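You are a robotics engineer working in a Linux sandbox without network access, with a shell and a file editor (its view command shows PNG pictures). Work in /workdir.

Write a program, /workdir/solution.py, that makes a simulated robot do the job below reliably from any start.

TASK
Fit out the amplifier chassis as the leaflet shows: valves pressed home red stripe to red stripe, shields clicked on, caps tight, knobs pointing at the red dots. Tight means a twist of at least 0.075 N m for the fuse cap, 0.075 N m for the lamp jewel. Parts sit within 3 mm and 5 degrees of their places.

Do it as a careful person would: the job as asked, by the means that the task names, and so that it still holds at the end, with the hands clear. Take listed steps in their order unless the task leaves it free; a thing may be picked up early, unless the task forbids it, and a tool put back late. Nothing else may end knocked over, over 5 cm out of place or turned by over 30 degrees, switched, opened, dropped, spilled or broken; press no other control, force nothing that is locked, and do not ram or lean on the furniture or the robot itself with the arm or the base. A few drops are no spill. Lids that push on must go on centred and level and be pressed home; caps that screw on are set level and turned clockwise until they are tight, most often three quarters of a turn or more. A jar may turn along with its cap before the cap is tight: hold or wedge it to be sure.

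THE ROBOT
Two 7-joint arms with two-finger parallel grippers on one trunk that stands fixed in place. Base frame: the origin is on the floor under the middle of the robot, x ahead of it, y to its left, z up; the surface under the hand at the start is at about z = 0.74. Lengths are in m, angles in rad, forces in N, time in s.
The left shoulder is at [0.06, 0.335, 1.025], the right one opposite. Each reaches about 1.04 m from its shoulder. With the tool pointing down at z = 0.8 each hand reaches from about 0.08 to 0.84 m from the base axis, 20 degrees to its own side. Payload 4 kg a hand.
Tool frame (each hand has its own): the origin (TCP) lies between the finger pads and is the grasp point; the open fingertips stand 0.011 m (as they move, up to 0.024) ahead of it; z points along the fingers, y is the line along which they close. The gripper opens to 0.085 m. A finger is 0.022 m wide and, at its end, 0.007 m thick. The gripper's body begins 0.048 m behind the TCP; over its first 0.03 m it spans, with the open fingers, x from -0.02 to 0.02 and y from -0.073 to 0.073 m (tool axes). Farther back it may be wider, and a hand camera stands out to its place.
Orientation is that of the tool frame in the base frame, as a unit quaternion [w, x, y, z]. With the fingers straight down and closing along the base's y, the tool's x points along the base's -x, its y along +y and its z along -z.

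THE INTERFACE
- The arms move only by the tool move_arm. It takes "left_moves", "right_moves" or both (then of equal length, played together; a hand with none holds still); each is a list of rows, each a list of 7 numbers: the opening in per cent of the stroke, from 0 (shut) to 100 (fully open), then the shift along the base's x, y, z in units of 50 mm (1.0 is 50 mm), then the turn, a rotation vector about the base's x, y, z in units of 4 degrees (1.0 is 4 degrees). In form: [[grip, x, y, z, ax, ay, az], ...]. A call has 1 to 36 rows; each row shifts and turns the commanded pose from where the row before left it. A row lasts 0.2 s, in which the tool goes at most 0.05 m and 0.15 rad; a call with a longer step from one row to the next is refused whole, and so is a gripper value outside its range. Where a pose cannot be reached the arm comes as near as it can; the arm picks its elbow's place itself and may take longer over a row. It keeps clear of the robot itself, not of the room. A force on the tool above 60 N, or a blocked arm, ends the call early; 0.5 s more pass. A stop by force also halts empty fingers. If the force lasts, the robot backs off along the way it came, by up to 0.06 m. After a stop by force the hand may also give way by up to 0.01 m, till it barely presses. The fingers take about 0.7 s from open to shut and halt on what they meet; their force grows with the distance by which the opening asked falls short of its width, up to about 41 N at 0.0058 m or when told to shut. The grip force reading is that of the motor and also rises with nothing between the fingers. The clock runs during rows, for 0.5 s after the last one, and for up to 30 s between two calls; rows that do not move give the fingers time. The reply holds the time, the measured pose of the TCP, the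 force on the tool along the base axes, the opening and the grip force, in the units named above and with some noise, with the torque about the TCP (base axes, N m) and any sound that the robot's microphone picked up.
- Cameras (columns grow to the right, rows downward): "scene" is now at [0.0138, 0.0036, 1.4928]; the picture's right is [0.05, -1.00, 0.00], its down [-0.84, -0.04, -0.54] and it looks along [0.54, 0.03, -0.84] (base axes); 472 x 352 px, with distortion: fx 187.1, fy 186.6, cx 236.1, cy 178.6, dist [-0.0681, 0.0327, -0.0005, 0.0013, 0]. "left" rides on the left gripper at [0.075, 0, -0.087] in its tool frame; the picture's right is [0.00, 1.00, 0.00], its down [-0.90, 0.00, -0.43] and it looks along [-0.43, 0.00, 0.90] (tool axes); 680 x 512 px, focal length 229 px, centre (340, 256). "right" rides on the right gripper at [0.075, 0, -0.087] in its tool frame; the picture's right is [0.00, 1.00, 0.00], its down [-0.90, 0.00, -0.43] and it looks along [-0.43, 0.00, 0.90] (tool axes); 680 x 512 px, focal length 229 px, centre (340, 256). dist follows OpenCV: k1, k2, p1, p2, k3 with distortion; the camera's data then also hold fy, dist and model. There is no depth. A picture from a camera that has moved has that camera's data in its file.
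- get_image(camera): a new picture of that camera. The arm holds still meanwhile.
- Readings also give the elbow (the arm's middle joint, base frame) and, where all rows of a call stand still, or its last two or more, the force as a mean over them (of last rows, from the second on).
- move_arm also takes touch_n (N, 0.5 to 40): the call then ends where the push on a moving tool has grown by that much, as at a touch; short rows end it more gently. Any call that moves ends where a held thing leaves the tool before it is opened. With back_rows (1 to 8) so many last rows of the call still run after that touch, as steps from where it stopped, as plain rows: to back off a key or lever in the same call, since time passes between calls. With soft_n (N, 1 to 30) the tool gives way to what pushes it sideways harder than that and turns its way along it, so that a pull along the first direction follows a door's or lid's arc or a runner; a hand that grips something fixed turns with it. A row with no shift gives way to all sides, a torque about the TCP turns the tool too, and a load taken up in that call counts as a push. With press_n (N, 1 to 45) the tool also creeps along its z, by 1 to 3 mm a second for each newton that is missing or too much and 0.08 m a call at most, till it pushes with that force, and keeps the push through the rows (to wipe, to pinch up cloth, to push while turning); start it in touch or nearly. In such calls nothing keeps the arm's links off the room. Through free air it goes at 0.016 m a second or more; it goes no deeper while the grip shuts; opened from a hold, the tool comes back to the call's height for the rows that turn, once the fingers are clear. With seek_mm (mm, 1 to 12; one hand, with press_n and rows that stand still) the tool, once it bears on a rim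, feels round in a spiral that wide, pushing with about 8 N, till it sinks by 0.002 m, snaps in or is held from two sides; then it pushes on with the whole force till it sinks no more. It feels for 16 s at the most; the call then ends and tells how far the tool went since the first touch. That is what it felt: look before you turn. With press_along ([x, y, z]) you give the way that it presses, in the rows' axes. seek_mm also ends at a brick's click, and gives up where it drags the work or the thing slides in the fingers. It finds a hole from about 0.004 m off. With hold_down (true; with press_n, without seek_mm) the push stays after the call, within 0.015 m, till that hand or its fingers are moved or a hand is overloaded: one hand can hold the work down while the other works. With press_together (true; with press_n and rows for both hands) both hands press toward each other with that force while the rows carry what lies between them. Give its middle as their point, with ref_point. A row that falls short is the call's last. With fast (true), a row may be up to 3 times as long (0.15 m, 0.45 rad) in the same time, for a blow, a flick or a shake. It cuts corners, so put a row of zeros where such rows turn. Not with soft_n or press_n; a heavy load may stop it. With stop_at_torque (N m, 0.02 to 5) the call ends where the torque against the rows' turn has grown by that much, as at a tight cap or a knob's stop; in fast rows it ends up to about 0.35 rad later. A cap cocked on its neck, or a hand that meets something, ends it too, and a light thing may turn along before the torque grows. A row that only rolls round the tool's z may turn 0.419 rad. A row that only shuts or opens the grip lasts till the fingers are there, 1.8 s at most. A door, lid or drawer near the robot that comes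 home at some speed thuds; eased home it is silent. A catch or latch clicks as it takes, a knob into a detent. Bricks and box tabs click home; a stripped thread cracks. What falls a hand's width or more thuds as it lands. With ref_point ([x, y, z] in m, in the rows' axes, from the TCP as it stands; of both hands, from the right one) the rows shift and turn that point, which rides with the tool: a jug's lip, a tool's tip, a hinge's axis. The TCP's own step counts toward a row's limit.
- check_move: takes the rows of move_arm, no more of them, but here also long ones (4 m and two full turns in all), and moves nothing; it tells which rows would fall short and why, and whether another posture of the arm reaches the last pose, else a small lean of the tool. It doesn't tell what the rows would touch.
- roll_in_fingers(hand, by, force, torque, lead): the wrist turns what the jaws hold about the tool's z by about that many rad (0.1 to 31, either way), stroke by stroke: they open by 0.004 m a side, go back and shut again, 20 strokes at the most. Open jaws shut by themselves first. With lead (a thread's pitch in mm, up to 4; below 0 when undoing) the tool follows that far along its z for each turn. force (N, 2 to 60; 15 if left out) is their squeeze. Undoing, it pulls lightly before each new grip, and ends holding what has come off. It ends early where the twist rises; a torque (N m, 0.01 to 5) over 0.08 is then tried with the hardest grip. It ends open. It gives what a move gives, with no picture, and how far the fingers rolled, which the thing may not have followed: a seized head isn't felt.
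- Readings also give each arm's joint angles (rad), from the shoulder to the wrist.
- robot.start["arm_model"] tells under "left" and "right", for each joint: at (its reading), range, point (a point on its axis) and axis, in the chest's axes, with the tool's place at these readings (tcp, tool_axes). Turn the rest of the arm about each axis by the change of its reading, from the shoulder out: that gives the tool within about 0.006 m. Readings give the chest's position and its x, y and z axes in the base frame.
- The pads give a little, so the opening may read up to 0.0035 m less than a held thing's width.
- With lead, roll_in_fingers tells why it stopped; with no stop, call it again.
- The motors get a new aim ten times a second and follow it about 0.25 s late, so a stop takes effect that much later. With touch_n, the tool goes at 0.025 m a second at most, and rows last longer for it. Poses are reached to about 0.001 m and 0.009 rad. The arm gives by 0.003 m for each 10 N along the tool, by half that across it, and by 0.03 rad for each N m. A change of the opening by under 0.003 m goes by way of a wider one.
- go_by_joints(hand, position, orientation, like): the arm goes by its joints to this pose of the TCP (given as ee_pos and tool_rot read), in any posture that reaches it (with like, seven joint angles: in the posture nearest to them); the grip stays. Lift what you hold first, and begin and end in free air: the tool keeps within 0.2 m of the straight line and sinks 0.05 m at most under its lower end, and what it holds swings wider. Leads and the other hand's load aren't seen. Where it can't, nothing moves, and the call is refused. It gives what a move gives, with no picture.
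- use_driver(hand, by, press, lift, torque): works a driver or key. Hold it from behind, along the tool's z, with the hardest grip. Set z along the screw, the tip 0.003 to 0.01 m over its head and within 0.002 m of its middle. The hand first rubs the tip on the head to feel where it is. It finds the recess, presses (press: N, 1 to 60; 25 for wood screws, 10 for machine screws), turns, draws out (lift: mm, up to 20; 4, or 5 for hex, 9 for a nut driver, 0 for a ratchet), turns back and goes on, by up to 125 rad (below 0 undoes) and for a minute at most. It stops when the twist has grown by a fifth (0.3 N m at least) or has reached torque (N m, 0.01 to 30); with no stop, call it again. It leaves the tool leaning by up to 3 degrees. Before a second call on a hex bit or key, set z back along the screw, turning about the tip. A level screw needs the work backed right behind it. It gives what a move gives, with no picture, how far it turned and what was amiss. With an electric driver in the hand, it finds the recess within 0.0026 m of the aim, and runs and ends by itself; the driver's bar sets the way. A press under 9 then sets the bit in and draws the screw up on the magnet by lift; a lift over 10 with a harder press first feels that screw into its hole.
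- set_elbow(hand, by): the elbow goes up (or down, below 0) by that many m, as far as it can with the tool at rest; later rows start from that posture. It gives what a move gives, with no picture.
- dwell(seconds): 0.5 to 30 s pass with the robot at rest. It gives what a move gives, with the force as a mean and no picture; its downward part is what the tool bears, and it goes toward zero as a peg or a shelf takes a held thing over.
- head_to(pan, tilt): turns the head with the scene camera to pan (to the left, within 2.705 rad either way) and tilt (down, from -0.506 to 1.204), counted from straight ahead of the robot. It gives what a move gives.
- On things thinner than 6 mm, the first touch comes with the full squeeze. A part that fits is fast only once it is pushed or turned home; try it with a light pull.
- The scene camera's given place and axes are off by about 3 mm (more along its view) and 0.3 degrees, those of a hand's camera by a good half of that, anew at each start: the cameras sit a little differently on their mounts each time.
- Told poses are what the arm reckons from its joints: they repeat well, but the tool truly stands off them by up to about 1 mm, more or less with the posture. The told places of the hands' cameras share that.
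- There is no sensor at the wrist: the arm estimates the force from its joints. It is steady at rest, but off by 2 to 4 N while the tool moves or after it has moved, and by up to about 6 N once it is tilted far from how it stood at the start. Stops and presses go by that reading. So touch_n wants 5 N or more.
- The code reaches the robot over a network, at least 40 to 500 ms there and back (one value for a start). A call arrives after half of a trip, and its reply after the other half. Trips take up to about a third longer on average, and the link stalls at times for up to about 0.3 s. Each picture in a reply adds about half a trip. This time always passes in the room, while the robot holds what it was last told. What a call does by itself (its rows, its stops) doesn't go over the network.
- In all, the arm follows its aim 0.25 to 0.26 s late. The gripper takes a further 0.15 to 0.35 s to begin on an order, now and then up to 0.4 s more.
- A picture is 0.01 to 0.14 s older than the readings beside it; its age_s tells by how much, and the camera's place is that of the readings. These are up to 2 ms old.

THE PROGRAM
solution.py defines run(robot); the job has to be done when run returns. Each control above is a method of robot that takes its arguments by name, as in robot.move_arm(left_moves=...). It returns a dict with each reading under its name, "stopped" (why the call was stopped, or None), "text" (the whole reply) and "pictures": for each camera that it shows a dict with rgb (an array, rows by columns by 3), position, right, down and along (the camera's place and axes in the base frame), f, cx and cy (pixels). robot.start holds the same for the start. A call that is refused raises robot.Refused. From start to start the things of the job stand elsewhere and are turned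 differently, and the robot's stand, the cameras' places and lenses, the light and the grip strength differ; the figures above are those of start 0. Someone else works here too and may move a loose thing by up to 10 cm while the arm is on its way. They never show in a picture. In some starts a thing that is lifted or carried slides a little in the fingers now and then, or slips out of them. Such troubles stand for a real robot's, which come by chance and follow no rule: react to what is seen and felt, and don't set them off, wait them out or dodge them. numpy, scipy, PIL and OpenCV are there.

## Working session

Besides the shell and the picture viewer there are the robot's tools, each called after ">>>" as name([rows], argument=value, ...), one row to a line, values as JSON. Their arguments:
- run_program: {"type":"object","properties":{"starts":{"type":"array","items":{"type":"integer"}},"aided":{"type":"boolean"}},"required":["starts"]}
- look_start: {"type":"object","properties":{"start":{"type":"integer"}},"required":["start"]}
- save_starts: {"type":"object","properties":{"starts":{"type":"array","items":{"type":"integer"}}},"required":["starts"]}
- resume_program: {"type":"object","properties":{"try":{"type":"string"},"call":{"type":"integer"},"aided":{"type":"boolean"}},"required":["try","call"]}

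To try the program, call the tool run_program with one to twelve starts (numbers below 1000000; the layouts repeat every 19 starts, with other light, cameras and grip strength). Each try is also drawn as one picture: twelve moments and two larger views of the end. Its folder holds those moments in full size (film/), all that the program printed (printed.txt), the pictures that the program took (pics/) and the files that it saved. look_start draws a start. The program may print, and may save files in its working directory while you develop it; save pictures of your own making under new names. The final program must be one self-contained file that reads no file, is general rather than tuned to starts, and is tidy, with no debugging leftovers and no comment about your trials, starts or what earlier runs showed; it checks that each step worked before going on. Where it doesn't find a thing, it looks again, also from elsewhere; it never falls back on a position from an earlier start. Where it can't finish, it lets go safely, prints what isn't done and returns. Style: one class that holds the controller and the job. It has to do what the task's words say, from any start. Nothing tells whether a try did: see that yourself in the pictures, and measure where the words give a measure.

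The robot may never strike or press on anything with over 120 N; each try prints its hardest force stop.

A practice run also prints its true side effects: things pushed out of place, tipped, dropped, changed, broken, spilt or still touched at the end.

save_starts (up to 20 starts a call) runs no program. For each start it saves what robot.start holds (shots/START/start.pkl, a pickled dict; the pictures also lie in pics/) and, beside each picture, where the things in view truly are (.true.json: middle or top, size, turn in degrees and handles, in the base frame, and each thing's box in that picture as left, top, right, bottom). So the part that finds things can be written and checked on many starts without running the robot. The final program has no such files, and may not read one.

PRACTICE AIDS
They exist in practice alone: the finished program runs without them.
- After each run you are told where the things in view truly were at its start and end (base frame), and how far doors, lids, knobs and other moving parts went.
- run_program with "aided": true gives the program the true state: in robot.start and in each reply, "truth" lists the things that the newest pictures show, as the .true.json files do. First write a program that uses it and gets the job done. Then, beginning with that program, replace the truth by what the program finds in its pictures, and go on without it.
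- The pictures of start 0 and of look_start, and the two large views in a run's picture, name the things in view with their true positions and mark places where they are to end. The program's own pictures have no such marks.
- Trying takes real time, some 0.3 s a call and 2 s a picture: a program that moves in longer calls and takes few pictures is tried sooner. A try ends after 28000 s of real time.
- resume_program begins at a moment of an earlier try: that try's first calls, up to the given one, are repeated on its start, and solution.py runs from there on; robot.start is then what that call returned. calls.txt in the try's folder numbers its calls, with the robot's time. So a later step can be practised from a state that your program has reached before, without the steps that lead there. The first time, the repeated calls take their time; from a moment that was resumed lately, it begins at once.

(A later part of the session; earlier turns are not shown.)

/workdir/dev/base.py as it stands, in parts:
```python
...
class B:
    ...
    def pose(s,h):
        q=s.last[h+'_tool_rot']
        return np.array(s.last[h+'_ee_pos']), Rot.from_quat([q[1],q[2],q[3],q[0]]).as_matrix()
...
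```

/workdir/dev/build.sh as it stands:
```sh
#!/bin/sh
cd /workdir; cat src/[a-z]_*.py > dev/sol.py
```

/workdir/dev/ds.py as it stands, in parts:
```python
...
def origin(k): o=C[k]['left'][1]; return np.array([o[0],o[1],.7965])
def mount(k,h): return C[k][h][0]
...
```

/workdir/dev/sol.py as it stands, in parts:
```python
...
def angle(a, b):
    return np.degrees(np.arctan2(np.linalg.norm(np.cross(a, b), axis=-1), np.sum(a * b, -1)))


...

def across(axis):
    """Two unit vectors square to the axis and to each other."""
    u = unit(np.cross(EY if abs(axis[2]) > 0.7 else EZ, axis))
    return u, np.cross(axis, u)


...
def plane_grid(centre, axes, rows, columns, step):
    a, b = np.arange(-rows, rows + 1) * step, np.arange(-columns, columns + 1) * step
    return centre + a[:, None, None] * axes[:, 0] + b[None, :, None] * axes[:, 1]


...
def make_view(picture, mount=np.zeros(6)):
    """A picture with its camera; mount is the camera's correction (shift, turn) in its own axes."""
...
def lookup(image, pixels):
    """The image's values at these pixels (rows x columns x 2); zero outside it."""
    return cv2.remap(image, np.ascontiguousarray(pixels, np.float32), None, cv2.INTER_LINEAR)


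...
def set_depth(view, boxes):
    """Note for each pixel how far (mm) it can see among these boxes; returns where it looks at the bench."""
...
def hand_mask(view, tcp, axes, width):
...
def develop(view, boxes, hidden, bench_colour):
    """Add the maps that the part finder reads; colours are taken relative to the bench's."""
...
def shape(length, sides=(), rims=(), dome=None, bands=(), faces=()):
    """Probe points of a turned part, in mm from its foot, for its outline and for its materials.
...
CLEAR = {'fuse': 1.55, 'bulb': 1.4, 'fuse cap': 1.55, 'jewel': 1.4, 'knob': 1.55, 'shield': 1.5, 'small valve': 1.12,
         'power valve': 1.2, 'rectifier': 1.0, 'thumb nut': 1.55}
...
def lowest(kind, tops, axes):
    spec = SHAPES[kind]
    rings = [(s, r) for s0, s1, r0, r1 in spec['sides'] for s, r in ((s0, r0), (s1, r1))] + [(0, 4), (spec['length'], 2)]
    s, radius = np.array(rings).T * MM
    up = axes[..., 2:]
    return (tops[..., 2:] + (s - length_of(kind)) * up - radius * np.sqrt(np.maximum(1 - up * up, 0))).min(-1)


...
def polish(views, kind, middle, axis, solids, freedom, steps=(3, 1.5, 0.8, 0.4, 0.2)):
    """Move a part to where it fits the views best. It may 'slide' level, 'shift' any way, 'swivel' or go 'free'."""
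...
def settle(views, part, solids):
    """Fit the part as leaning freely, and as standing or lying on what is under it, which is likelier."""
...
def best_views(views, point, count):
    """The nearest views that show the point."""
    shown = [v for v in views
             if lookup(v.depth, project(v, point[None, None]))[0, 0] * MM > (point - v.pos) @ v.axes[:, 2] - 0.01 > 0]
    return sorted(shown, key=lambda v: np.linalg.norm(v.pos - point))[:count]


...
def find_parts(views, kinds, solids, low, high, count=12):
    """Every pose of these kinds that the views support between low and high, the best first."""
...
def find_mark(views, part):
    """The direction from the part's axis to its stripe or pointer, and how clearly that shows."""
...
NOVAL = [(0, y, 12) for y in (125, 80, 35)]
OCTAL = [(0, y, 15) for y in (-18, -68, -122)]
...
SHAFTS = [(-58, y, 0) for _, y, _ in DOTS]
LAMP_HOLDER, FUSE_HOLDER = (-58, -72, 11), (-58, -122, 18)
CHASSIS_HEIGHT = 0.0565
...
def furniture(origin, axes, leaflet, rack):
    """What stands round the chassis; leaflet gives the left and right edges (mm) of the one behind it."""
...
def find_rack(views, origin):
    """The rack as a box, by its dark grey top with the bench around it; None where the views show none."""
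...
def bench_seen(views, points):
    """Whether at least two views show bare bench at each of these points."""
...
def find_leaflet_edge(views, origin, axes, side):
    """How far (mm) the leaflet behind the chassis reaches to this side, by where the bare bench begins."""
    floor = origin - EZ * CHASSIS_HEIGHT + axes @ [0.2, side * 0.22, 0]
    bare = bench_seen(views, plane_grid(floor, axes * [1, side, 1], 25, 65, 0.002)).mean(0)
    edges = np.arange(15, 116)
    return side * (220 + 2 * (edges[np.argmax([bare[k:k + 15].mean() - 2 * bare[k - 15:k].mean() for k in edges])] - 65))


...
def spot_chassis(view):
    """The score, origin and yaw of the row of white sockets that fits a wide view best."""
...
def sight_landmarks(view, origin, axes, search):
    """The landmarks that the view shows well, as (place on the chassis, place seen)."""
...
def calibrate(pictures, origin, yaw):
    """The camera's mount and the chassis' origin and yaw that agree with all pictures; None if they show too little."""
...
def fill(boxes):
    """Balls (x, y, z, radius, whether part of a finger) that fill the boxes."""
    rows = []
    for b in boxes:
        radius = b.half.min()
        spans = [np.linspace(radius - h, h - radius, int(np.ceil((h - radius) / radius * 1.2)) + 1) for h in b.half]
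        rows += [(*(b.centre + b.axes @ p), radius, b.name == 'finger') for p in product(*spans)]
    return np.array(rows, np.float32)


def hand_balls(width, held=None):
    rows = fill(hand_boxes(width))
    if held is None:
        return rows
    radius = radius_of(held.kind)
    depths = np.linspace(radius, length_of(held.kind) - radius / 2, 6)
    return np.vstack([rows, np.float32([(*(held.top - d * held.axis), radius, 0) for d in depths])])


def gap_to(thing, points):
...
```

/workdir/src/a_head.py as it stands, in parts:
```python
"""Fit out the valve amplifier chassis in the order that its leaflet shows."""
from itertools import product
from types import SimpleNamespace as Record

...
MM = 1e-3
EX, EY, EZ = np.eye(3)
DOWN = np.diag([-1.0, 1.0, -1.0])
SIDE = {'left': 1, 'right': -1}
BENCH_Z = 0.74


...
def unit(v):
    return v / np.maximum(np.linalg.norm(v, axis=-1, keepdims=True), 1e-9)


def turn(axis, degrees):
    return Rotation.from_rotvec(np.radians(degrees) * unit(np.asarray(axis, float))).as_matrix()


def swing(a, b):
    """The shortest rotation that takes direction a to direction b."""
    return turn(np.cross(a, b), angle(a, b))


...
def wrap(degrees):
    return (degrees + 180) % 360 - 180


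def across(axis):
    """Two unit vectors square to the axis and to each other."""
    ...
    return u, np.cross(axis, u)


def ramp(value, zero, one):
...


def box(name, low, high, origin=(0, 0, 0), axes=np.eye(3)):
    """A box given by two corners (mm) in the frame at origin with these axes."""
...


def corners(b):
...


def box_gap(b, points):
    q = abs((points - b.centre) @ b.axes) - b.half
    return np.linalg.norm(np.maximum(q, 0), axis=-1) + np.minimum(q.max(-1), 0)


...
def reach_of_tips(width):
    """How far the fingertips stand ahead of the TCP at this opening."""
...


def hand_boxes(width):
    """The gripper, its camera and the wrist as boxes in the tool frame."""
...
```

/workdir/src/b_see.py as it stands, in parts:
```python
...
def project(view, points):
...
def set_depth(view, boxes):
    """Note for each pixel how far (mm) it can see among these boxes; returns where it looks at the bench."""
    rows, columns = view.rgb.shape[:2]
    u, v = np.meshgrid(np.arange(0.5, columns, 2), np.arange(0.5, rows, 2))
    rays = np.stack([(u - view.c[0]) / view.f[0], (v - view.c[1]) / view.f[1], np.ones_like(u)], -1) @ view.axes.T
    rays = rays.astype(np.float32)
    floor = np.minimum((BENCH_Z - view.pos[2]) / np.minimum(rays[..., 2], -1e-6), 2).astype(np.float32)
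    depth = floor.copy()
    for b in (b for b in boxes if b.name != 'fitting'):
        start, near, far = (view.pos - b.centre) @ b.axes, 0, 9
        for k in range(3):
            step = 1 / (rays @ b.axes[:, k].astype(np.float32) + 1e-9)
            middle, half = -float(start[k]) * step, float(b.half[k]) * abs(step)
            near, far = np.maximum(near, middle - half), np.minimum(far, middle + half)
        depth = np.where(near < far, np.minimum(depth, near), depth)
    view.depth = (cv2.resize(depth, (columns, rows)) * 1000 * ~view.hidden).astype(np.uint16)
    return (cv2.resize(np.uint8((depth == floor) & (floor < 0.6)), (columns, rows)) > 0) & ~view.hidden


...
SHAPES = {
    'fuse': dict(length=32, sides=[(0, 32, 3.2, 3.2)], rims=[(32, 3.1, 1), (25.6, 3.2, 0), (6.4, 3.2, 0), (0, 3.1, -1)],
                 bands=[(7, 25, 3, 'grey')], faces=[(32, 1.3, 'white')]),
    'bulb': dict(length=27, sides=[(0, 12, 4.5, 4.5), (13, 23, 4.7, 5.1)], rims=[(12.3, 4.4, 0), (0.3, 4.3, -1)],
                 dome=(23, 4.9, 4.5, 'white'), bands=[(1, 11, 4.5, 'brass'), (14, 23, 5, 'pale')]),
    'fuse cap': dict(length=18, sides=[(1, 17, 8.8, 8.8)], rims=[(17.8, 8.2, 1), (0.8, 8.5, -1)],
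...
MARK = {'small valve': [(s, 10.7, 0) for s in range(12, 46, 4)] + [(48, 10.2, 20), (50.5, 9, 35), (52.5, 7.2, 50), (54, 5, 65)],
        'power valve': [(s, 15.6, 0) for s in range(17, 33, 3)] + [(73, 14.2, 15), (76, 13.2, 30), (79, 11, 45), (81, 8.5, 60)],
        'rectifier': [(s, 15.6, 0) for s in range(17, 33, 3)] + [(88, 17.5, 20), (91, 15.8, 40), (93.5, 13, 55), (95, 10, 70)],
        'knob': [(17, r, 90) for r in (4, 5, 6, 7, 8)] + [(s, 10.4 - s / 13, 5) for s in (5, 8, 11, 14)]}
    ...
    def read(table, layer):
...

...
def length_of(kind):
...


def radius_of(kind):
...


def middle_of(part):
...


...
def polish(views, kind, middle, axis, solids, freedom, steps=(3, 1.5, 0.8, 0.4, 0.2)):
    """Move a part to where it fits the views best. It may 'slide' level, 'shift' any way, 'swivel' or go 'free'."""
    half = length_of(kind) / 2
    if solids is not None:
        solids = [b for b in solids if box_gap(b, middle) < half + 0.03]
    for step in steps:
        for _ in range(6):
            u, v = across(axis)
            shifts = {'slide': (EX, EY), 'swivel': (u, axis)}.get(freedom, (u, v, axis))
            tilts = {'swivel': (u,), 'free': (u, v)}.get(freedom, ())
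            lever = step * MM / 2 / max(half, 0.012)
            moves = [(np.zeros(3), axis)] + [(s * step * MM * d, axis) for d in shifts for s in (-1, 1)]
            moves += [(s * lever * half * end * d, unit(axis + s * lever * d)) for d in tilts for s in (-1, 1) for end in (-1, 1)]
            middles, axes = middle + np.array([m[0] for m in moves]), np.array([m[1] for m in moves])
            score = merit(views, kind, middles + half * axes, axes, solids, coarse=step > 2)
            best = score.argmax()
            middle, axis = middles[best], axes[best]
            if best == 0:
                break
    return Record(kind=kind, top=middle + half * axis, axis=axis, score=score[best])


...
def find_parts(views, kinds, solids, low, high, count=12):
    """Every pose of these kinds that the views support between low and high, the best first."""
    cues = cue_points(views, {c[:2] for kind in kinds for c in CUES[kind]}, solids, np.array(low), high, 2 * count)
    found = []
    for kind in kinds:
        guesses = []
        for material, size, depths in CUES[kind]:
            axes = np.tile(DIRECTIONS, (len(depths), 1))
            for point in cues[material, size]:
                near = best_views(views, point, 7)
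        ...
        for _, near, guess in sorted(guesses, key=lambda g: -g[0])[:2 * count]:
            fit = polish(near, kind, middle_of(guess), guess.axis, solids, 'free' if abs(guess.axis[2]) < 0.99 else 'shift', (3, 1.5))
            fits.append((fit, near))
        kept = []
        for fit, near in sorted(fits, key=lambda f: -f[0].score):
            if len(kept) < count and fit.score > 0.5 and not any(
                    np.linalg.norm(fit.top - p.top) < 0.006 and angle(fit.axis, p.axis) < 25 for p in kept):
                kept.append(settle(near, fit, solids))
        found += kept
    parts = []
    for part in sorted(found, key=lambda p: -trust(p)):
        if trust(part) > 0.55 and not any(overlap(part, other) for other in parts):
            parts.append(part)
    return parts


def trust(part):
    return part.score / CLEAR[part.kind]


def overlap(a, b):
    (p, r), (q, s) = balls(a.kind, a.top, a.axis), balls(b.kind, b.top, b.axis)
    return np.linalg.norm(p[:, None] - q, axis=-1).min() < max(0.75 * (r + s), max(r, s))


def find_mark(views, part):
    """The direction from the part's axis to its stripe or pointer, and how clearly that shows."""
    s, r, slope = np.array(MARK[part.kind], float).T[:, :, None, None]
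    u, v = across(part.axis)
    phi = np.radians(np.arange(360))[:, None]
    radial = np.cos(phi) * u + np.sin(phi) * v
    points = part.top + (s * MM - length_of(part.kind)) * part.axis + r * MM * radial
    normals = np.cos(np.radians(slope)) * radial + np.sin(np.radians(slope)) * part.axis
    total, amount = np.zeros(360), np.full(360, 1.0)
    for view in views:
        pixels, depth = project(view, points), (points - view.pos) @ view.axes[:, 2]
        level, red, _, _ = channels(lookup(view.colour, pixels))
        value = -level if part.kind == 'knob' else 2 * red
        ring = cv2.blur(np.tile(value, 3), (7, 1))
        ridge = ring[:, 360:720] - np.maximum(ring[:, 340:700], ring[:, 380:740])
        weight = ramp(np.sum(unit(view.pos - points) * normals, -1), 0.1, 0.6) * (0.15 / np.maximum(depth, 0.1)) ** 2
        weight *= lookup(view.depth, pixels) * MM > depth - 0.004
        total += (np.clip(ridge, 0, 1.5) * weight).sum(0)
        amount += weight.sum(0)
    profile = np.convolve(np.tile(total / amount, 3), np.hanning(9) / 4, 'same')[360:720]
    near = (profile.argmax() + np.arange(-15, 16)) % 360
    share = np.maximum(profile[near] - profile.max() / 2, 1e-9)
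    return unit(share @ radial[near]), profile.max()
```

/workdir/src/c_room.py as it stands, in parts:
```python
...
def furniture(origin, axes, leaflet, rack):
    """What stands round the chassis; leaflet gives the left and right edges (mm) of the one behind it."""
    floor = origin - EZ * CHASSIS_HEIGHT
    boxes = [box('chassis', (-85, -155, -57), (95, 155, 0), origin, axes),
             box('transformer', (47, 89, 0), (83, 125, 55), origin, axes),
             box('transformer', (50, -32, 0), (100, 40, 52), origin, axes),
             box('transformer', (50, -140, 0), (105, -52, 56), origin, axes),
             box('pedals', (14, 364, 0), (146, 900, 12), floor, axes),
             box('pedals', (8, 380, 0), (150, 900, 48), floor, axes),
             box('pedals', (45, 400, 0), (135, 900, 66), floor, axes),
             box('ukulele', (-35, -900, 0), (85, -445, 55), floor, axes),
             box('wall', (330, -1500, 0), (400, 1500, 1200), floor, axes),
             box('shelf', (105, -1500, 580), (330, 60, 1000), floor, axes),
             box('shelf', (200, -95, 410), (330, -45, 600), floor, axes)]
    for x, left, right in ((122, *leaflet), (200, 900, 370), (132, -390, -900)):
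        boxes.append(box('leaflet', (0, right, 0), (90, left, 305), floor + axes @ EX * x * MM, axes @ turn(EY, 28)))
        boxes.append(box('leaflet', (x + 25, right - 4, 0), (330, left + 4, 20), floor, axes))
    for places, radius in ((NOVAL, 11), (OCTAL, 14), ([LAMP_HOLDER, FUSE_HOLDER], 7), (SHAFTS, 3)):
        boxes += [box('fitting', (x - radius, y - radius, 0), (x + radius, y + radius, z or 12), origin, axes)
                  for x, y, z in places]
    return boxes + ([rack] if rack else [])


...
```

View /workdir/v/a.png

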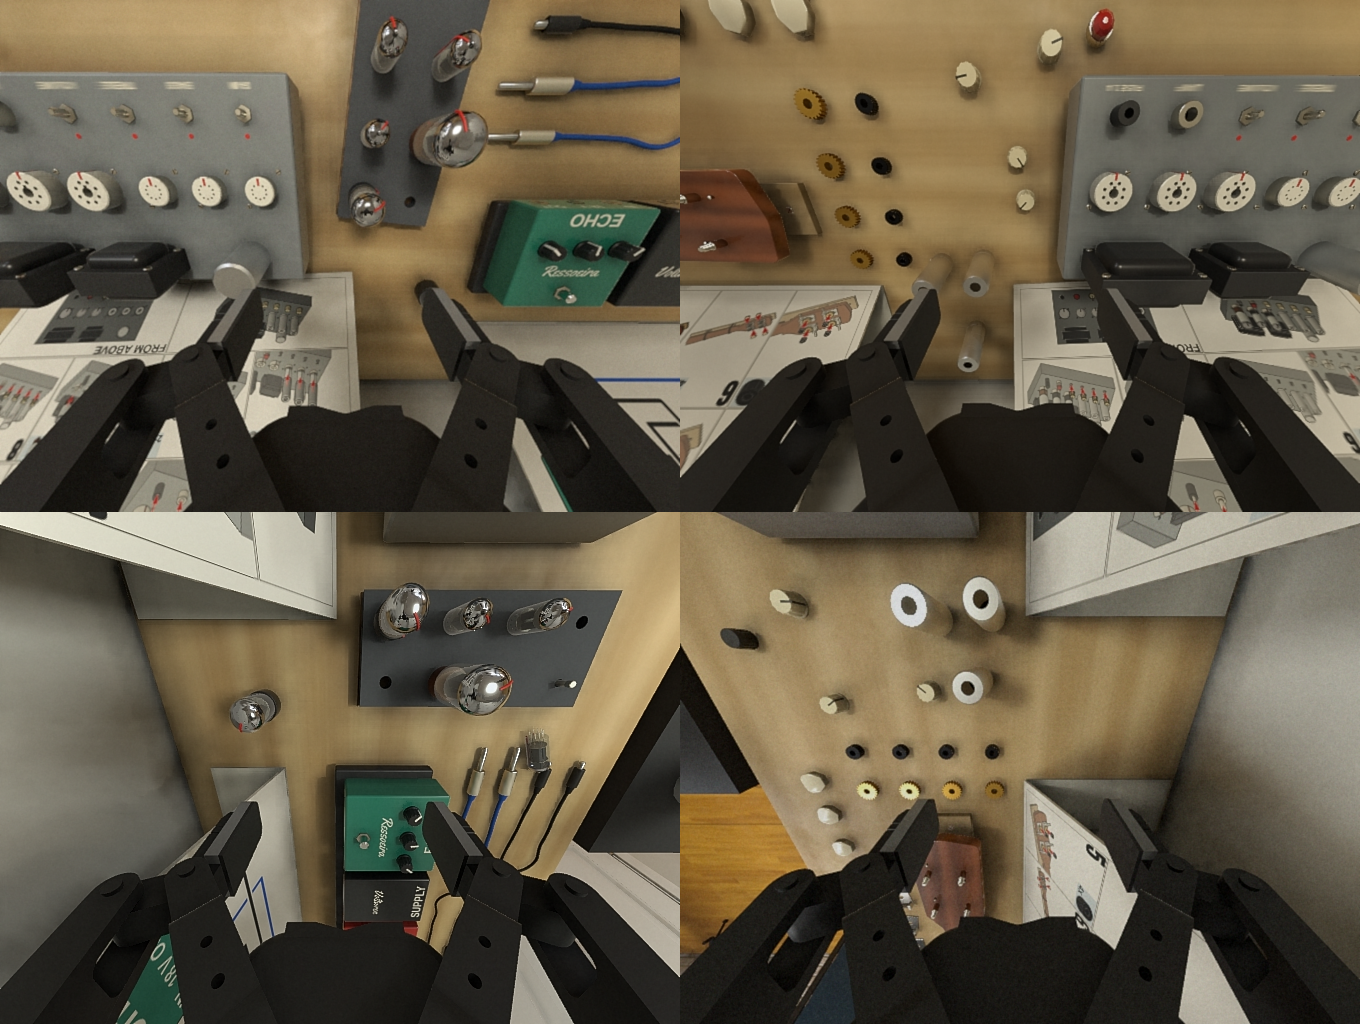

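```bash
cd /workdir; python3 - <<'E'
import re
s=open('src/a_head.py').read()
s=s.replace("from itertools import product\n","from functools import lru_cache\nfrom itertools import product\n")
s=s.replace("SIDE = {'left': 1, 'right': -1}\n","SIDE = {'left': 1, 'right': -1}\nOTHER = {'left': 'right', 'right': 'left'}\n")
s=s.replace('''def box_gap(b, points):''','''def placed(thing, pos, axes):
    """A box or a part, given in the frame at pos with these axes, in the frame outside it."""
    fields = dict(vars(thing))
    for name, value in vars(thing).items():
        if name in ('centre', 'top'):
            fields[name] = pos + axes @ value
        elif name in ('axes', 'axis', 'mark') and value is not None:
            fields[name] = axes @ value
    return Record(**fields)


def box_gap(b, points):''')
open('src/a_head.py','w').write(s)

s=open('src/b_see.py').read()
old=s[s.index("    for b in (b for b in boxes if b.name != 'fitting'):"):s.index("    view.depth = (cv2.resize")]
new='''    for b in boxes:
        ahead = (corners(b) - view.pos) @ view.axes[:, 2]
        if ahead.max() < 0:
            continue
        window = np.s_[:, :]
        if ahead.min() > 0.01:
            outline = np.maximum(project(view, corners(b)) / 2, 0).astype(int)
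            (u0, v0), (u1, v1) = outline.min(0), outline.max(0) + 2
            window = np.s_[v0:v1, u0:u1]
        start, near, far = (view.pos - b.centre) @ b.axes, 0, 9
        for k in range(3):
            step = 1 / (rays[window] @ b.axes[:, k].astype(np.float32) + 1e-9)
            middle, half = -float(start[k]) * step, float(b.half[k]) * abs(step)
            near, far = np.maximum(near, middle - half), np.minimum(far, middle + half)
        depth[window] = np.where(near < far, np.minimum(depth[window], near), depth[window])
'''
s=s.replace(old,new)
s=s.replace('''    """Move a part to where it fits the views best. It may 'slide' level, 'shift' any way, 'swivel' or go 'free'."""''',
'''    """Move a part to where it fits the views best.

    It may 'slide' level, 'creep' along its axis, 'shift' any way, 'swivel' as it lies, or go 'free'.
    """''')
s=s.replace("{'slide': (EX, EY), 'swivel': (u, axis)}.get","{'slide': (EX, EY), 'creep': (axis,), 'swivel': (u, axis)}.get")
s=s.replace("return Record(kind=kind, top=middle + half * axis, axis=axis, score=score[best])","return Record(kind=kind, top=middle + half * axis, axis=axis, score=score[best], mark=None)")
old=s[s.index("        found += kept\n"):s.index("def trust(part):")]
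new='''        found += kept
    return found


def strongest(parts):
    """The parts that no more trusted one overlaps."""
    kept = []
    for part in sorted(parts, key=lambda p: -trust(p)):
        if not any(overlap(part, other) for other in kept):
            kept.append(part)
    return kept


'''
s=s.replace(old,new)
s=s.replace('"""Every pose of these kinds that the views support between low and high, the best first."""','"""The poses of these kinds that the views support between low and high."""')
s=s.replace('''    """The direction from the part's axis to its stripe or pointer, and how clearly that shows."""
''','''    """The direction from the part's axis to its stripe or pointer; None where it has none or none shows."""
    if part.kind not in MARK:
        return None
''')
s=s.replace("    return unit(share @ radial[near]), profile.max()","    return unit(share @ radial[near]) if profile.max() > (0.12 if part.kind == 'knob' else 0.25) else None")
open('src/b_see.py','w').write(s)

s=open('src/c_room.py').read()
s=s.replace('''             box('shelf', (200, -95, 410), (330, -45, 600), floor, axes)]''','''             box('shelf', (200, -95, 410), (330, -45, 600), floor, axes),
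             box('trunk', (-150, -150, 0), (110, 150, 1600))]''')
open('src/c_room.py','w').write(s)
E
cat > src/d_plan.py <<'E'


# ---------------------------------------------------------------- reach and clearance

UPPER_ARM, FOREARM, WRIST = 0.421, 0.314, 0.3095
FULL_WIDTH = 0.085
PLENTY = 0.03
STANDOFF = 0.045
UP = np.array([0, 0, 1.0, 0, 0, 0])


def stance(pos, axes, near=0):
    """A pose as six numbers: place, lean from the vertical (a level rotation vector) and yaw, both in degrees."""
    lean = swing(-EZ, axes[:, 2])
    level = lean.T @ axes @ DOWN
    yaw = np.degrees(np.arctan2(level[1, 0], level[0, 0]))
    return np.array([*pos, *Rotation.from_matrix(lean).as_rotvec(degrees=True)[:2], near + wrap(yaw - near)])


def poses_of(stances):
    s = np.atleast_2d(stances)
    lean = Rotation.from_rotvec(np.column_stack([s[:, 3:5], 0 * s[:, 0]]), degrees=True)
    return s[:, :3], (lean * Rotation.from_rotvec(s[:, 5:] * EZ, degrees=True)).as_matrix() @ DOWN


def pose_of(one):
    pos, axes = poses_of(one)
    return pos[0], axes[0]


def drawn_back(one, distance=STANDOFF):
    return np.append(one[:3] - distance * pose_of(one)[1][:, 2], one[3:])


def between(a, b, step, degrees):
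    """Stances from a (left out) to b, no farther apart than this."""
    n = max(np.linalg.norm(b[:3] - a[:3]) / step, (np.linalg.norm(b[3:5] - a[3:5]) + abs(b[5] - a[5])) / degrees, 1)
    return np.linspace(a, b, int(np.ceil(n)) + 1)[1:]


def posture(hand, pos, axes):
    """The arm with its elbow up: forearm points, the wrist's roll, and how near (m) it is to a limit of reach."""
    shoulder = np.array([0.06, SIDE[hand] * 0.335, 1.025])
    wrist = pos - WRIST * axes[:, :, 2]
    span = np.linalg.norm(wrist - shoulder, axis=1, keepdims=True)
    along = (wrist - shoulder) / span
    out = (UPPER_ARM ** 2 - FOREARM ** 2 + span ** 2) / (2 * span)
    elbow = shoulder + out * along + np.sqrt(np.maximum(UPPER_ARM ** 2 - out ** 2, 0)) * unit(EZ - along * along[:, 2:])
    x, y, z = np.einsum('pi,pij->jp', unit(wrist - elbow), axes)
    roll, bend = np.degrees(np.arctan2(y, x)), np.degrees(np.arccos(np.clip(z, -1, 1)))
    slack = np.min([0.73 - span[:, 0], span[:, 0] - 0.25, (116 - bend) * 0.003, (bend - 12) * 0.003], axis=0)
    return np.stack([wrist, (wrist + elbow) / 2, elbow], 1), roll, slack


def leeway(hand, pos, axes):
    _, roll, slack = posture(hand, pos, axes)
    return np.minimum(slack, (168 - abs(roll)) * 0.002)


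def fill(boxes):
    """Balls (x, y, z, radius, whether part of a finger) that fill the boxes."""
    rows = []
    for b in boxes:
        radius = b.half.min()
        spans = [np.linspace(radius - h, h - radius, int(np.ceil((h - radius) / radius * 1.2)) + 1) for h in b.half]
        rows += [(*(b.centre + b.axes @ p), radius, b.name == 'finger') for p in product(*spans)]
    return np.array(rows, np.float32)


@lru_cache(maxsize=None)
def hand_balls(width):
    return fill(hand_boxes(width))


def load_balls(held):
    radius = radius_of(held.kind)
    return np.float32([(*(held.top - d * held.axis), radius, 0)
                       for d in np.linspace(radius, length_of(held.kind) - 0.8 * radius, 6)])


def gap_to(thing, points):
    """The distance of the points from a box or a part."""
    if hasattr(thing, 'half'):
        return box_gap(thing, points)
    d = points - middle_of(thing)
    along = d @ thing.axis
    q = np.stack([abs(along) - length_of(thing.kind) / 2,
                  np.sqrt(np.maximum((d * d).sum(-1) - along ** 2, 0)) - radius_of(thing.kind)], -1)
    return np.linalg.norm(np.maximum(q, 0), axis=-1) + np.minimum(q.max(-1), 0)


def bounds(thing):
    if hasattr(thing, 'half'):
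        centre, half = thing.centre, abs(thing.axes) @ thing.half
    else:
        centre, half = middle_of(thing), abs(thing.axis) * length_of(thing.kind) / 2 + radius_of(thing.kind)
    return np.float32(centre - half), np.float32(centre + half)


def clearance(hand, spheres, pos, axes, things):
    """For each pose the least gap, up to PLENTY, that hand and forearm leave. Fingers may come low over a surface."""
    centres = np.float32(pos[:, None] + spheres[:, :3] @ axes.transpose(0, 2, 1))
    centres[..., 2] += 0.003 * spheres[:, 4]
    centres = np.concatenate([centres, np.float32(posture(hand, pos, axes)[0])], 1)
    radii = np.append(spheres[:, 3], [0.055] * 3)
    gaps = np.minimum(centres[..., 2] - BENCH_Z - radii, PLENTY)
    low, high = centres.min(0) - radii[:, None] - PLENTY, centres.max(0) + radii[:, None] + PLENTY
    for thing in things:
        a, b = bounds(thing)
        near = np.flatnonzero(((low < b) & (high > a)).all(1))
        if len(near):
            gaps[:, near] = np.minimum(gaps[:, near], gap_to(thing, centres[:, near]) - radii[near])
    return gaps.min(1)


def tightness(gap):
    """The cost of leaving no more than this gap."""
    return np.where(gap < 0.001, np.inf, (np.maximum(0.009 - gap, 0) / 0.004) ** 2 + 8 * (PLENTY - gap))


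def strain(slack):
    """The cost of coming this near to a limit of reach."""
    return np.where(slack < 0, np.inf, ramp(slack, 0.035, 0) ** 2)


def windings(hand, start, goal):
    """The goal with its yaw wound either way round, first the way that doesn't run the wrist into its stop."""
    short = wrap(goal[5] - start[5])
    goals = [np.append(goal[:5], start[5] + yaw) for yaw in (short, short - np.copysign(360, short))]
    roll = posture(hand, *poses_of(np.linspace(start, goals[0], 30)))[1]
    return goals[::-1] if abs(np.diff(roll)).max() > 180 else goals


def plan_route(hand, spheres, start, goal, things, haze, lane):
    """The corners of a way that keeps clear of things: straight, over them, or by the lane at x = lane.

    Away from its ends it also stays over the haze, the room into which tall things may have been moved.
    """
    ways = [np.array([start, goal])]
    heights = [*np.arange(min(start[2], goal[2]), 1.1, 0.02), max(start[2], goal[2])]
    for z, via in product(heights, ([], [start], [goal], [start, goal])):
        xy = np.array([start[:2]] + [(lane, v[1]) for v in via] + [goal[:2]])
        share = np.cumsum(np.r_[0, np.linalg.norm(np.diff(xy, axis=0), axis=1) + 1e-3])[:, None]
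        level = np.column_stack([xy, np.full(len(xy), z), start[3:] + share / share[-1] * (goal - start)[3:]])
        ways.append(np.array([start, *level, goal]))

    def effort(way):
        return np.linalg.norm(np.diff(way[:, :3], axis=0), axis=1).sum() + 0.02 * len(way)

    best = np.inf, None
    for way in sorted(ways, key=effort):
        if effort(way) > best[0]:
            break
        pos, axes = poses_of(np.vstack([way[:1]] + [between(a, b, 0.014, 10) for a, b in zip(way, way[1:])]))
        slack = posture(hand, pos, axes)[2]
        if slack.min() < min(slack[0], slack[-1], 0) - 0.004:
            continue
        gap = clearance(hand, spheres, pos, axes, things)
        gone, to_go = np.linalg.norm(pos - pos[0], axis=1), np.linalg.norm(pos - pos[-1], axis=1)
        wanted = np.minimum(np.minimum(gap[0] + 0.3 * gone, gap[-1] + 0.3 * to_go), 0.016)
        cost = effort(way) + 20 * np.maximum(wanted - gap, 0).sum()
        if gap.min() < min(gap[0] - 0.002, gap[-1] - 0.002, 0.004) or cost > best[0]:
            continue
        abroad = np.minimum(*(np.linalg.norm(pos[:, :2] - end[:2], axis=1) for end in (start, goal))) > 0.06
        if abroad.any():
            cost += 3 * np.maximum(0.004 - clearance(hand, spheres, pos[abroad], axes[abroad], haze), 0).sum()
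        best = min(best, (cost, way), key=lambda b: b[0])
    return best[1]


def plan_views(hand, targets, anchors, leans, heights, start, things, count):
    """Stances, clear of things, from which the hand's camera sees the targets from near and from different sides."""
    camera, looking = np.array([0.075, 0, -0.087]), turn(EY, -25.5)
    offsets = list(product((-0.1, 0.35, 0.7), (-0.7, -0.35, 0, 0.35, 0.7))) if len(anchors) == 1 else [(0.1, 0)]
    turns = np.array([(0, 0, 0, *lean, start[5] + yaw) for lean in leans for yaw in range(-180, 180, 45)])
    shifts = np.array([h * np.array([u, v, -1]) - camera for h in heights for u, v in offsets])
    stances = np.array([(*(anchor + axes @ shift), *s[3:])
                        for anchor in anchors for s, axes in zip(turns, poses_of(turns)[1]) for shift in shifts])
    stances = stances[leeway(hand, *poses_of(stances)) > 0.008]
    if not len(stances):
        return []
    pos, axes = poses_of(stances)
    rays = np.float32(targets - (pos + axes @ camera)[:, None])
    x, y, z = np.moveaxis(rays @ axes @ looking, -1, 0)
    down, side, distance = -x / np.maximum(z, 1e-3), abs(y) / np.maximum(z, 1e-3), np.linalg.norm(rays, axis=-1)
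    seen = (down > -0.95) & (side < 1.2) & ((down < 0.05) | (side < 0.25) & (down < 0.4)) & (distance < 0.4)
    rays /= distance[..., None]
    for thing in things:
        gaps = gap_to(thing, targets)
        near = np.flatnonzero((gaps > 0) & (gaps < 0.1))
        for back in (0.015, 0.03, 0.05, 0.08, 0.12) if len(near) else ():
            seen[:, near] &= gap_to(thing, targets[near] - back * rays[:, near]) > 0
    gain = np.float32((seen * (0.15 / distance) ** 2)[..., None, None] * (np.eye(3) - rays[..., None] * rays[..., None, :]))
    known, roll = np.tile(np.float32(0.05 * np.eye(3)), (len(targets), 1, 1)), posture(hand, pos, axes)[1]
    spheres = np.vstack([hand_balls(FULL_WIDTH), hand_balls(0.02)])
    chosen, at, at_roll, barred = [], start, posture(hand, *poses_of(start))[1][0], np.zeros(len(stances), bool)
    for _ in range(count):
        travel = np.linalg.norm(stances[:, :3] - at[:3], axis=1) / 0.2 + abs(roll - at_roll) / 40
        travel += np.linalg.norm(stances[:, 3:5] - at[3:5], axis=1) / 20
        worth = np.log(np.linalg.det(known + gain)).mean(1) - (0.1 if len(anchors) == 1 else 0.015) * travel
        ranking = np.argsort(-worth)
        for batch in np.array_split(ranking[~barred[ranking]], len(ranking) // 25 + 1):
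            if len(batch):
                barred[batch] = clearance(hand, spheres, pos[batch], axes[batch], things) < 0.012
                if not barred[batch].all():
                    break
        if barred.all():
            break
        k = ranking[~barred[ranking]][0]
        chosen.append(stances[k])
        known, at, at_roll = known + gain[k], stances[k], roll[k]
        barred |= np.linalg.norm((stances - at) * [1, 1, 1, 0.002, 0.002, 0.002], axis=1) < 0.03
    return chosen


# ---------------------------------------------------------------- grips

# In mm under the top: where the fingertips go in a grip from the top (best, least), and the stretch that can be gripped.
GRIP = {'fuse': (9, 7, 0, 32), 'bulb': (11, 9, 3, 27), 'fuse cap': (13, 10, 0, 18), 'jewel': (18, 16, 4, 22),
        'knob': (13, 10, 0, 17), 'shield': (24, 14, 0, 67), 'small valve': (24, 20, 12, 49),
        'power valve': (28, 22, 12, 68), 'rectifier': (30, 22, 10, 82)}
ROLLS = np.arange(0, 360, 10)


def open_width(kind):
    return round(2 * radius_of(kind) + 0.008, 3)


@lru_cache(maxsize=None)
def grips(kind):
    """Ways to hold a part: slant of the fingers to its axis, its top and axis in the tool frame, and a cost."""
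    best, least, first, last = GRIP[kind]
    tip, ways = reach_of_tips(2 * radius_of(kind)), []
    body = fill([b for b in hand_boxes(2 * radius_of(kind)) if b.name not in ('finger', 'link')])
    for depth, cost in ((best, 0), (least, 0.6)):
        ways.append(Record(kind=kind, slant=0, top=EZ * (tip - depth * MM), axis=-EZ, cost=cost, free=0))
    for slant, flip, depth, deep in product((20, 45, 65, 90, 115, 135), (1, -1), np.linspace(first + 3, last, 7), (1.6, 3.2, 5.5, 9)):
        sin, cos = np.sin(np.radians(slant)), np.cos(np.radians(slant))
        upper = depth - min(11 / sin, deep / max(-cos, 1e-3))
        lower = depth + min(11 / sin, deep / max(cos, 1e-3))
        covered = min(lower, last) - max(upper, first)
        if covered > 7:
            axis = np.array([flip * sin, 0, -cos])
            middle = (min(lower, last) + max(upper, first)) / 2
            cost = ramp(covered, 16, 7) + ramp(deep + 6 * abs(cos), 9, 0) + abs(middle - SHAPES[kind]['length'] / 2) / 60
            way = Record(kind=kind, slant=slant, top=EZ * (tip - deep * MM) + depth * MM * axis, axis=axis, cost=cost,
                         free=upper - 13 * abs(cos) / sin)
            if (gap_to(way, body[:, :3]) - body[:, 3]).min() > 0.002:
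                ways.append(way)
    return ways


def tool_poses(held, top, axis):
    """The poses of the tool, rolled round the axis, that put a held part's top and axis here."""
    frame = np.stack([np.cross(EY, held.axis), EY, held.axis], 1)
    level = across(axis)[0] if abs(axis[2]) > 0.995 else unit(np.cross(EZ, axis))
    rolls = Rotation.from_rotvec(np.outer(np.radians(ROLLS), axis)).as_matrix()
    axes = rolls @ np.stack([np.cross(level, axis), level, axis], 1) @ frame.T
    return top - axes @ held.top, axes


def fingertips(pos, axes, width):
    """The corners of the fingers' ends at each pose."""
    tips = np.array([(x, y * (width / 2 + out), reach_of_tips(width))
                     for x in (-0.011, 0, 0.011) for y in (-1, 1) for out in (0.002, 0.008)])
    return pos[:, None] + tips @ axes.transpose(0, 2, 1)
E
```

```text
(no output)
```

```bash
cd /workdir; cat >> src/d_plan.py <<'E'


def ways_on(grip):
    """What can be done with a part that is held like this, and what each way costs in itself."""
    kind, costs = grip.kind, {'lay': 7}
    if grip.slant <= (0 if kind in SCREWED else 45):
        costs['insert'] = grip.slant / 18
    if kind in STANDING and grip.slant <= 90:
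        costs['stand'] = STANDING[kind]
    if grip.slant >= 65 and grip.free > GRIP[kind][1] + 3:
        costs['pass'] = 3
    elif length_of(kind) > 0.05:
        costs['pass'] = 6
    return costs
E
python3 - <<'E'
s=open('/workdir/src/d_plan.py').read()
s=s.replace("ROLLS = np.arange(0, 360, 10)\n","""ROLLS = np.arange(0, 360, 10)
SCREWED = ('jewel', 'fuse cap')
# The cost of standing a part on the bench for a new grip: the more, the likelier it topples.
STANDING = {'jewel': 2.2, 'fuse cap': 2.2, 'knob': 2.2, 'shield': 2.2, 'small valve': 3, 'fuse': 3, 'bulb': 3.5}
""")
open('/workdir/src/d_plan.py','w').write(s)
E
cat > src/e_job.py <<'E'


# ---------------------------------------------------------------- the job

# The leaflet's steps: kind, places, height of the seated top and length of the way in (mm), pressing force (N).
STEPS = [('bulb', [LAMP_HOLDER], 27, 11, 10),
         ('fuse', [FUSE_HOLDER], 31.5, 18.5, 6),
         ('jewel', [LAMP_HOLDER], 32.5, 16.5, 5),
         ('fuse cap', [FUSE_HOLDER], 35.5, 14, 5),
         ('small valve', NOVAL, 62.5, 7.5, 16),
         ('shield', NOVAL, 67, 62.5, 12),
         ('power valve', OCTAL[:2], 82.5, 14.5, 25),
         ('rectifier', OCTAL[2:], 96.5, 14.5, 25),
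         ('knob', SHAFTS, 19, 13.5, 10)]
COVERED = ('bulb', 'fuse', 'small valve')
TIGHT = 0.1
LEANS = [(0, 0), (25, 0), (-25, 0), (0, 25), (0, -25)]
CELL = 0.003
Mishap = RuntimeError


class ChassisFitter:
    """Controls both arms and does the job. A Mishap ends the current action; the job goes on from what is then known."""

    def __init__(self, robot):
        self.robot, self.read, self.snapped = robot, robot.start, False
        self.mount = {hand: np.zeros(6) for hand in SIDE}
        self.offset = {hand: np.zeros(3) for hand in SIDE}
        self.bench_colour = {hand: np.array([4.9, 0.19, 0.4]) for hand in SIDE}
        self.aim = {hand: stance(*self.pose(hand)) for hand in SIDE}
        self.opening = dict.fromkeys(SIDE, FULL_WIDTH)
        self.held = dict.fromkeys(SIDE)
        self.origin, self.axes, self.leaflet, self.rack = None, None, [320, -320], None
        self.boxes, self.loose, self.sites = [], [], []
        self.floor, self.clutter, self.surveys = None, None, 0
        self.missing, self.doubts, self.shunned = [], [], []
        self.chance = np.random.default_rng(0)

    # ------------------------------------------------------------ moving

    def pose(self, hand):
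        w, x, y, z = self.read[hand + '_tool_rot']
        return np.array(self.read[hand + '_ee_pos']) - self.offset[hand], Rotation.from_quat([x, y, z, w]).as_matrix()

    def width(self, hand):
        return self.read[hand + '_gripper_width']

    def error(self, hand, goal):
        """How far (m, degrees) the tool stands from the goal."""
        (pos, axes), (wanted, wanted_axes) = self.pose(hand), pose_of(goal)
        return np.linalg.norm(pos - wanted), np.degrees(Rotation.from_matrix(axes @ wanted_axes.T).magnitude())

    def is_at(self, hand, goal, distance, degrees):
        return all(np.less(self.error(hand, goal), (distance, degrees)))

    def rows(self, hand, stances):
        pos, axes = poses_of(np.vstack([self.aim[hand], stances]))
        turns = Rotation.from_matrix(axes[1:] @ axes[:-1].transpose(0, 2, 1)).as_rotvec(degrees=True)
        grip = np.full((len(stances), 1), 100 * min(self.opening[hand] / FULL_WIDTH, 1))
        return np.hstack([grip, np.diff(pos, axis=0) / 0.05, turns / 4]).tolist()

    def take_in(self, hand, reply, free):
        """Note a reply. After a free move the arm's aim is where it was sent; else it is where the tool stands."""
        self.read = reply
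        self.snapped |= 'snap' in reply['text']
        measured = stance(*self.pose(hand), self.aim[hand][5])
        share = 0.3 if free and not reply['stopped'] and self.is_at(hand, self.aim[hand], 0.003, 2) else 1
        self.aim[hand] = self.aim[hand] + share * (measured - self.aim[hand])

    def play(self, hand, stances, **options):
        """Move through the stances. Only a touch or a press that was asked for may end that early."""
        for first in range(0, len(stances), 36):
            chunk = stances[first:first + 36]
            reply = self.robot.move_arm(**{hand + '_moves': self.rows(hand, chunk)}, **options)
            self.aim[hand] = chunk[-1]
            self.take_in(hand, reply, 'press_n' not in options)
            slipped = 'left the tool' in (reply['stopped'] or '')
            self.check_loads(hand if slipped else None)
            if slipped or reply['stopped'] and not options:
                raise Mishap(reply['stopped'])
            if reply['stopped']:
                break

    def check_loads(self, suspect):
        """Notice when a held part is gone, draw back from where it fell, and note that place for a search."""
        for hand, held in self.held.items():
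            if held and (hand == suspect or self.width(hand) < held.width - 0.004):
                self.held[hand] = None
                self.set_opening(hand, 0)
                if self.width(hand) < 0.5 * held.width:
                    self.missing.append(middle_of(placed(held, *self.pose(hand))))
                    if not self.held[OTHER[hand]]:
                        self.slide(hand, self.aim[hand] + 0.04 * UP)
                    raise Mishap(f'the {held.kind} slipped out')
                self.held[hand], held.width = held, self.width(hand)

    def slide(self, hand, goal, step=0.02, **options):
        """Go straight to a goal near by."""
        goal = np.append(goal[:5], self.aim[hand][5] + wrap(goal[5] - self.aim[hand][5]))
        self.play(hand, np.vstack([between(self.aim[hand], goal, step, 4), goal]), **options)

    def arrive(self, hand, goal):
        """Go straight to a goal near by, and make up for what the arm falls short."""
        self.slide(hand, goal, 0.01)
        if not self.is_at(hand, goal, 0.0006, 0.6):
            self.aim[hand] = stance(*self.pose(hand), self.aim[hand][5])
            self.slide(hand, goal)
        if not self.is_at(hand, goal, 0.0025, 2):
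            self.shunned.append((hand, goal))
            raise Mishap('the arm fell short')

    def set_opening(self, hand, width):
        if width != self.opening[hand] or width == 0:
            self.opening[hand] = width
            self.play(hand, np.tile(self.aim[hand], (2, 1)))

    def press(self, hand, force, **options):
        self.play(hand, np.tile(self.aim[hand], (6, 1)), press_n=force, press_along=[0, 0, -1], **options)

    def scenery(self, but=None):
        parts = self.loose + [site.part for site in self.sites if site.part]
        return self.boxes + [p for p in parts if not (but and overlap(p, but))]

    def other_hand(self, hand):
        other = OTHER[hand]
        width = open_width(self.held[other].kind) if self.held[other] else self.width(other)
        return [placed(b, *self.pose(other)) for b in hand_boxes(width)]

    def things(self, hand):
        load = self.held[OTHER[hand]]
        return self.scenery() + self.other_hand(hand) + ([placed(load, *self.pose(OTHER[hand]))] if load else [])

    def haze(self):
        """The room that things may take up which have not been seen yet, or have been moved since."""
        boxes = [box('haze', (0, -900, 0), (1200, 900, 35 if self.surveys else 108), BENCH_Z * EZ)]
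        for part in self.loose:
            height = (bounds(part)[1][2] - radius_of(part.kind) * abs(part.axis[2]) - BENCH_Z) / MM
            if trust(part) > 0.75 and height > 35:
                boxes.append(box('haze', (-115, -115, 0), (115, 115, height), np.append(part.top[:2], BENCH_Z)))
        return boxes

    def travel(self, hand, goal):
        """Go to a goal round all that is known."""
        held, start = self.held[hand], self.aim[hand]
        spheres = np.vstack([hand_balls(round(self.width(hand), 3))] + ([load_balls(held)] if held else []))
        for end in windings(hand, start, goal):
            way = plan_route(hand, spheres, start, end, self.things(hand), self.haze(), self.origin[0] - 0.14)
            if way is None:
                continue
            legs = [np.vstack([between(a, b, 0.028 if held else 0.045, 7), b])
                    for a, b in zip(way, way[1:]) if abs(a - b).max() > 1e-6]
            stances = np.vstack(legs or [end])
            coarse = stances[::-(len(stances) // 37 + 1)][::-1]
            if 'every row is in reach' in self.robot.check_move(**{hand + '_moves': self.rows(hand, coarse)})['text']:
                self.play(hand, stances)
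                if self.is_at(hand, end, 0.004, 3):
                    return
                break
        self.shunned.append((hand, goal))
        raise Mishap('no way there')

    def park(self, hand):
        goal = np.array([0.33, SIDE[hand] * 0.46, 1.0, 0, 0, SIDE[hand] * 80])
        if not self.held[hand] and not self.is_at(hand, goal, 0.02, 10):
            self.travel(hand, goal)

    # ------------------------------------------------------------ looking

    def picture(self, camera):
        return self.robot.get_image(camera=camera)['pictures'][camera]

    def snap(self, hand):
        view = make_view(self.picture(hand), self.mount[hand])
        view.pos = view.pos - self.offset[hand]
        hidden = hand_mask(view, *self.pose(hand), self.width(hand))
        develop(view, self.boxes + self.other_hand(hand), hidden, self.bench_colour[hand])
        self.bench_colour[hand] = view.bench_colour
        return view

    def tour(self, hand, stances, take):
        """Take a picture at each of the stances that can be reached."""
        pictures = []
        for goal in stances:
            try:
                self.travel(hand, goal)
            except Mishap:
                continue
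            self.set_opening(hand, FULL_WIDTH)
            pictures.append(take(hand))
        return pictures

    def look_at(self, hand, part, count, leans=LEANS):
        self.park(OTHER[hand])
        targets = part.top - np.outer([0.1, 0.3, 0.7], part.axis) * length_of(part.kind)
        anchor = targets[1] + self.chance.uniform(-0.008, 0.008, 3)
        stances = plan_views(hand, targets, [anchor], leans, (0.13, 0.16, 0.2), 0, self.aim[hand], self.things(hand), count)
        views = self.tour(hand, stances, self.snap)
        if len(views) < 2:
            raise Mishap(f'no view of the {part.kind}')
        return views

    def look_over(self, hand, low, high, count):
        """Pictures of a rectangle of the bench, taken from above all that may stand on it."""
        def grid(step):
            xs, ys = (np.arange(a + self.chance.uniform(0, step / 2), b, step) for a, b in zip(low, high))
            return np.array([(x, y, BENCH_Z + 0.015) for x in xs for y in ys])

        self.park(OTHER[hand])
        targets = grid(0.04)
        for b in self.boxes:
            if b.name in ('chassis', 'rack'):
                targets[box_gap(b, targets) < 0, 2] += 2 * b.half[2]
        targets = targets[np.all([box_gap(b, targets) > 0.002 for b in self.boxes], 0)]
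        stances = plan_views(hand, targets, grid(0.08), LEANS, (0.22, 0.26), BENCH_Z + 0.145, self.aim[hand],
                             self.things(hand), count)
        return self.tour(hand, short_tour(hand, self.aim[hand], stances), self.snap)

    def on_chassis(self, points):
        """Points in the chassis' own frame."""
        return (points - self.origin) @ self.axes

    def remember(self, views, low, high, count):
        """Bring what is known of a rectangle of the bench up to date."""
        self.clutter[bench_seen(views, self.floor)] = 0
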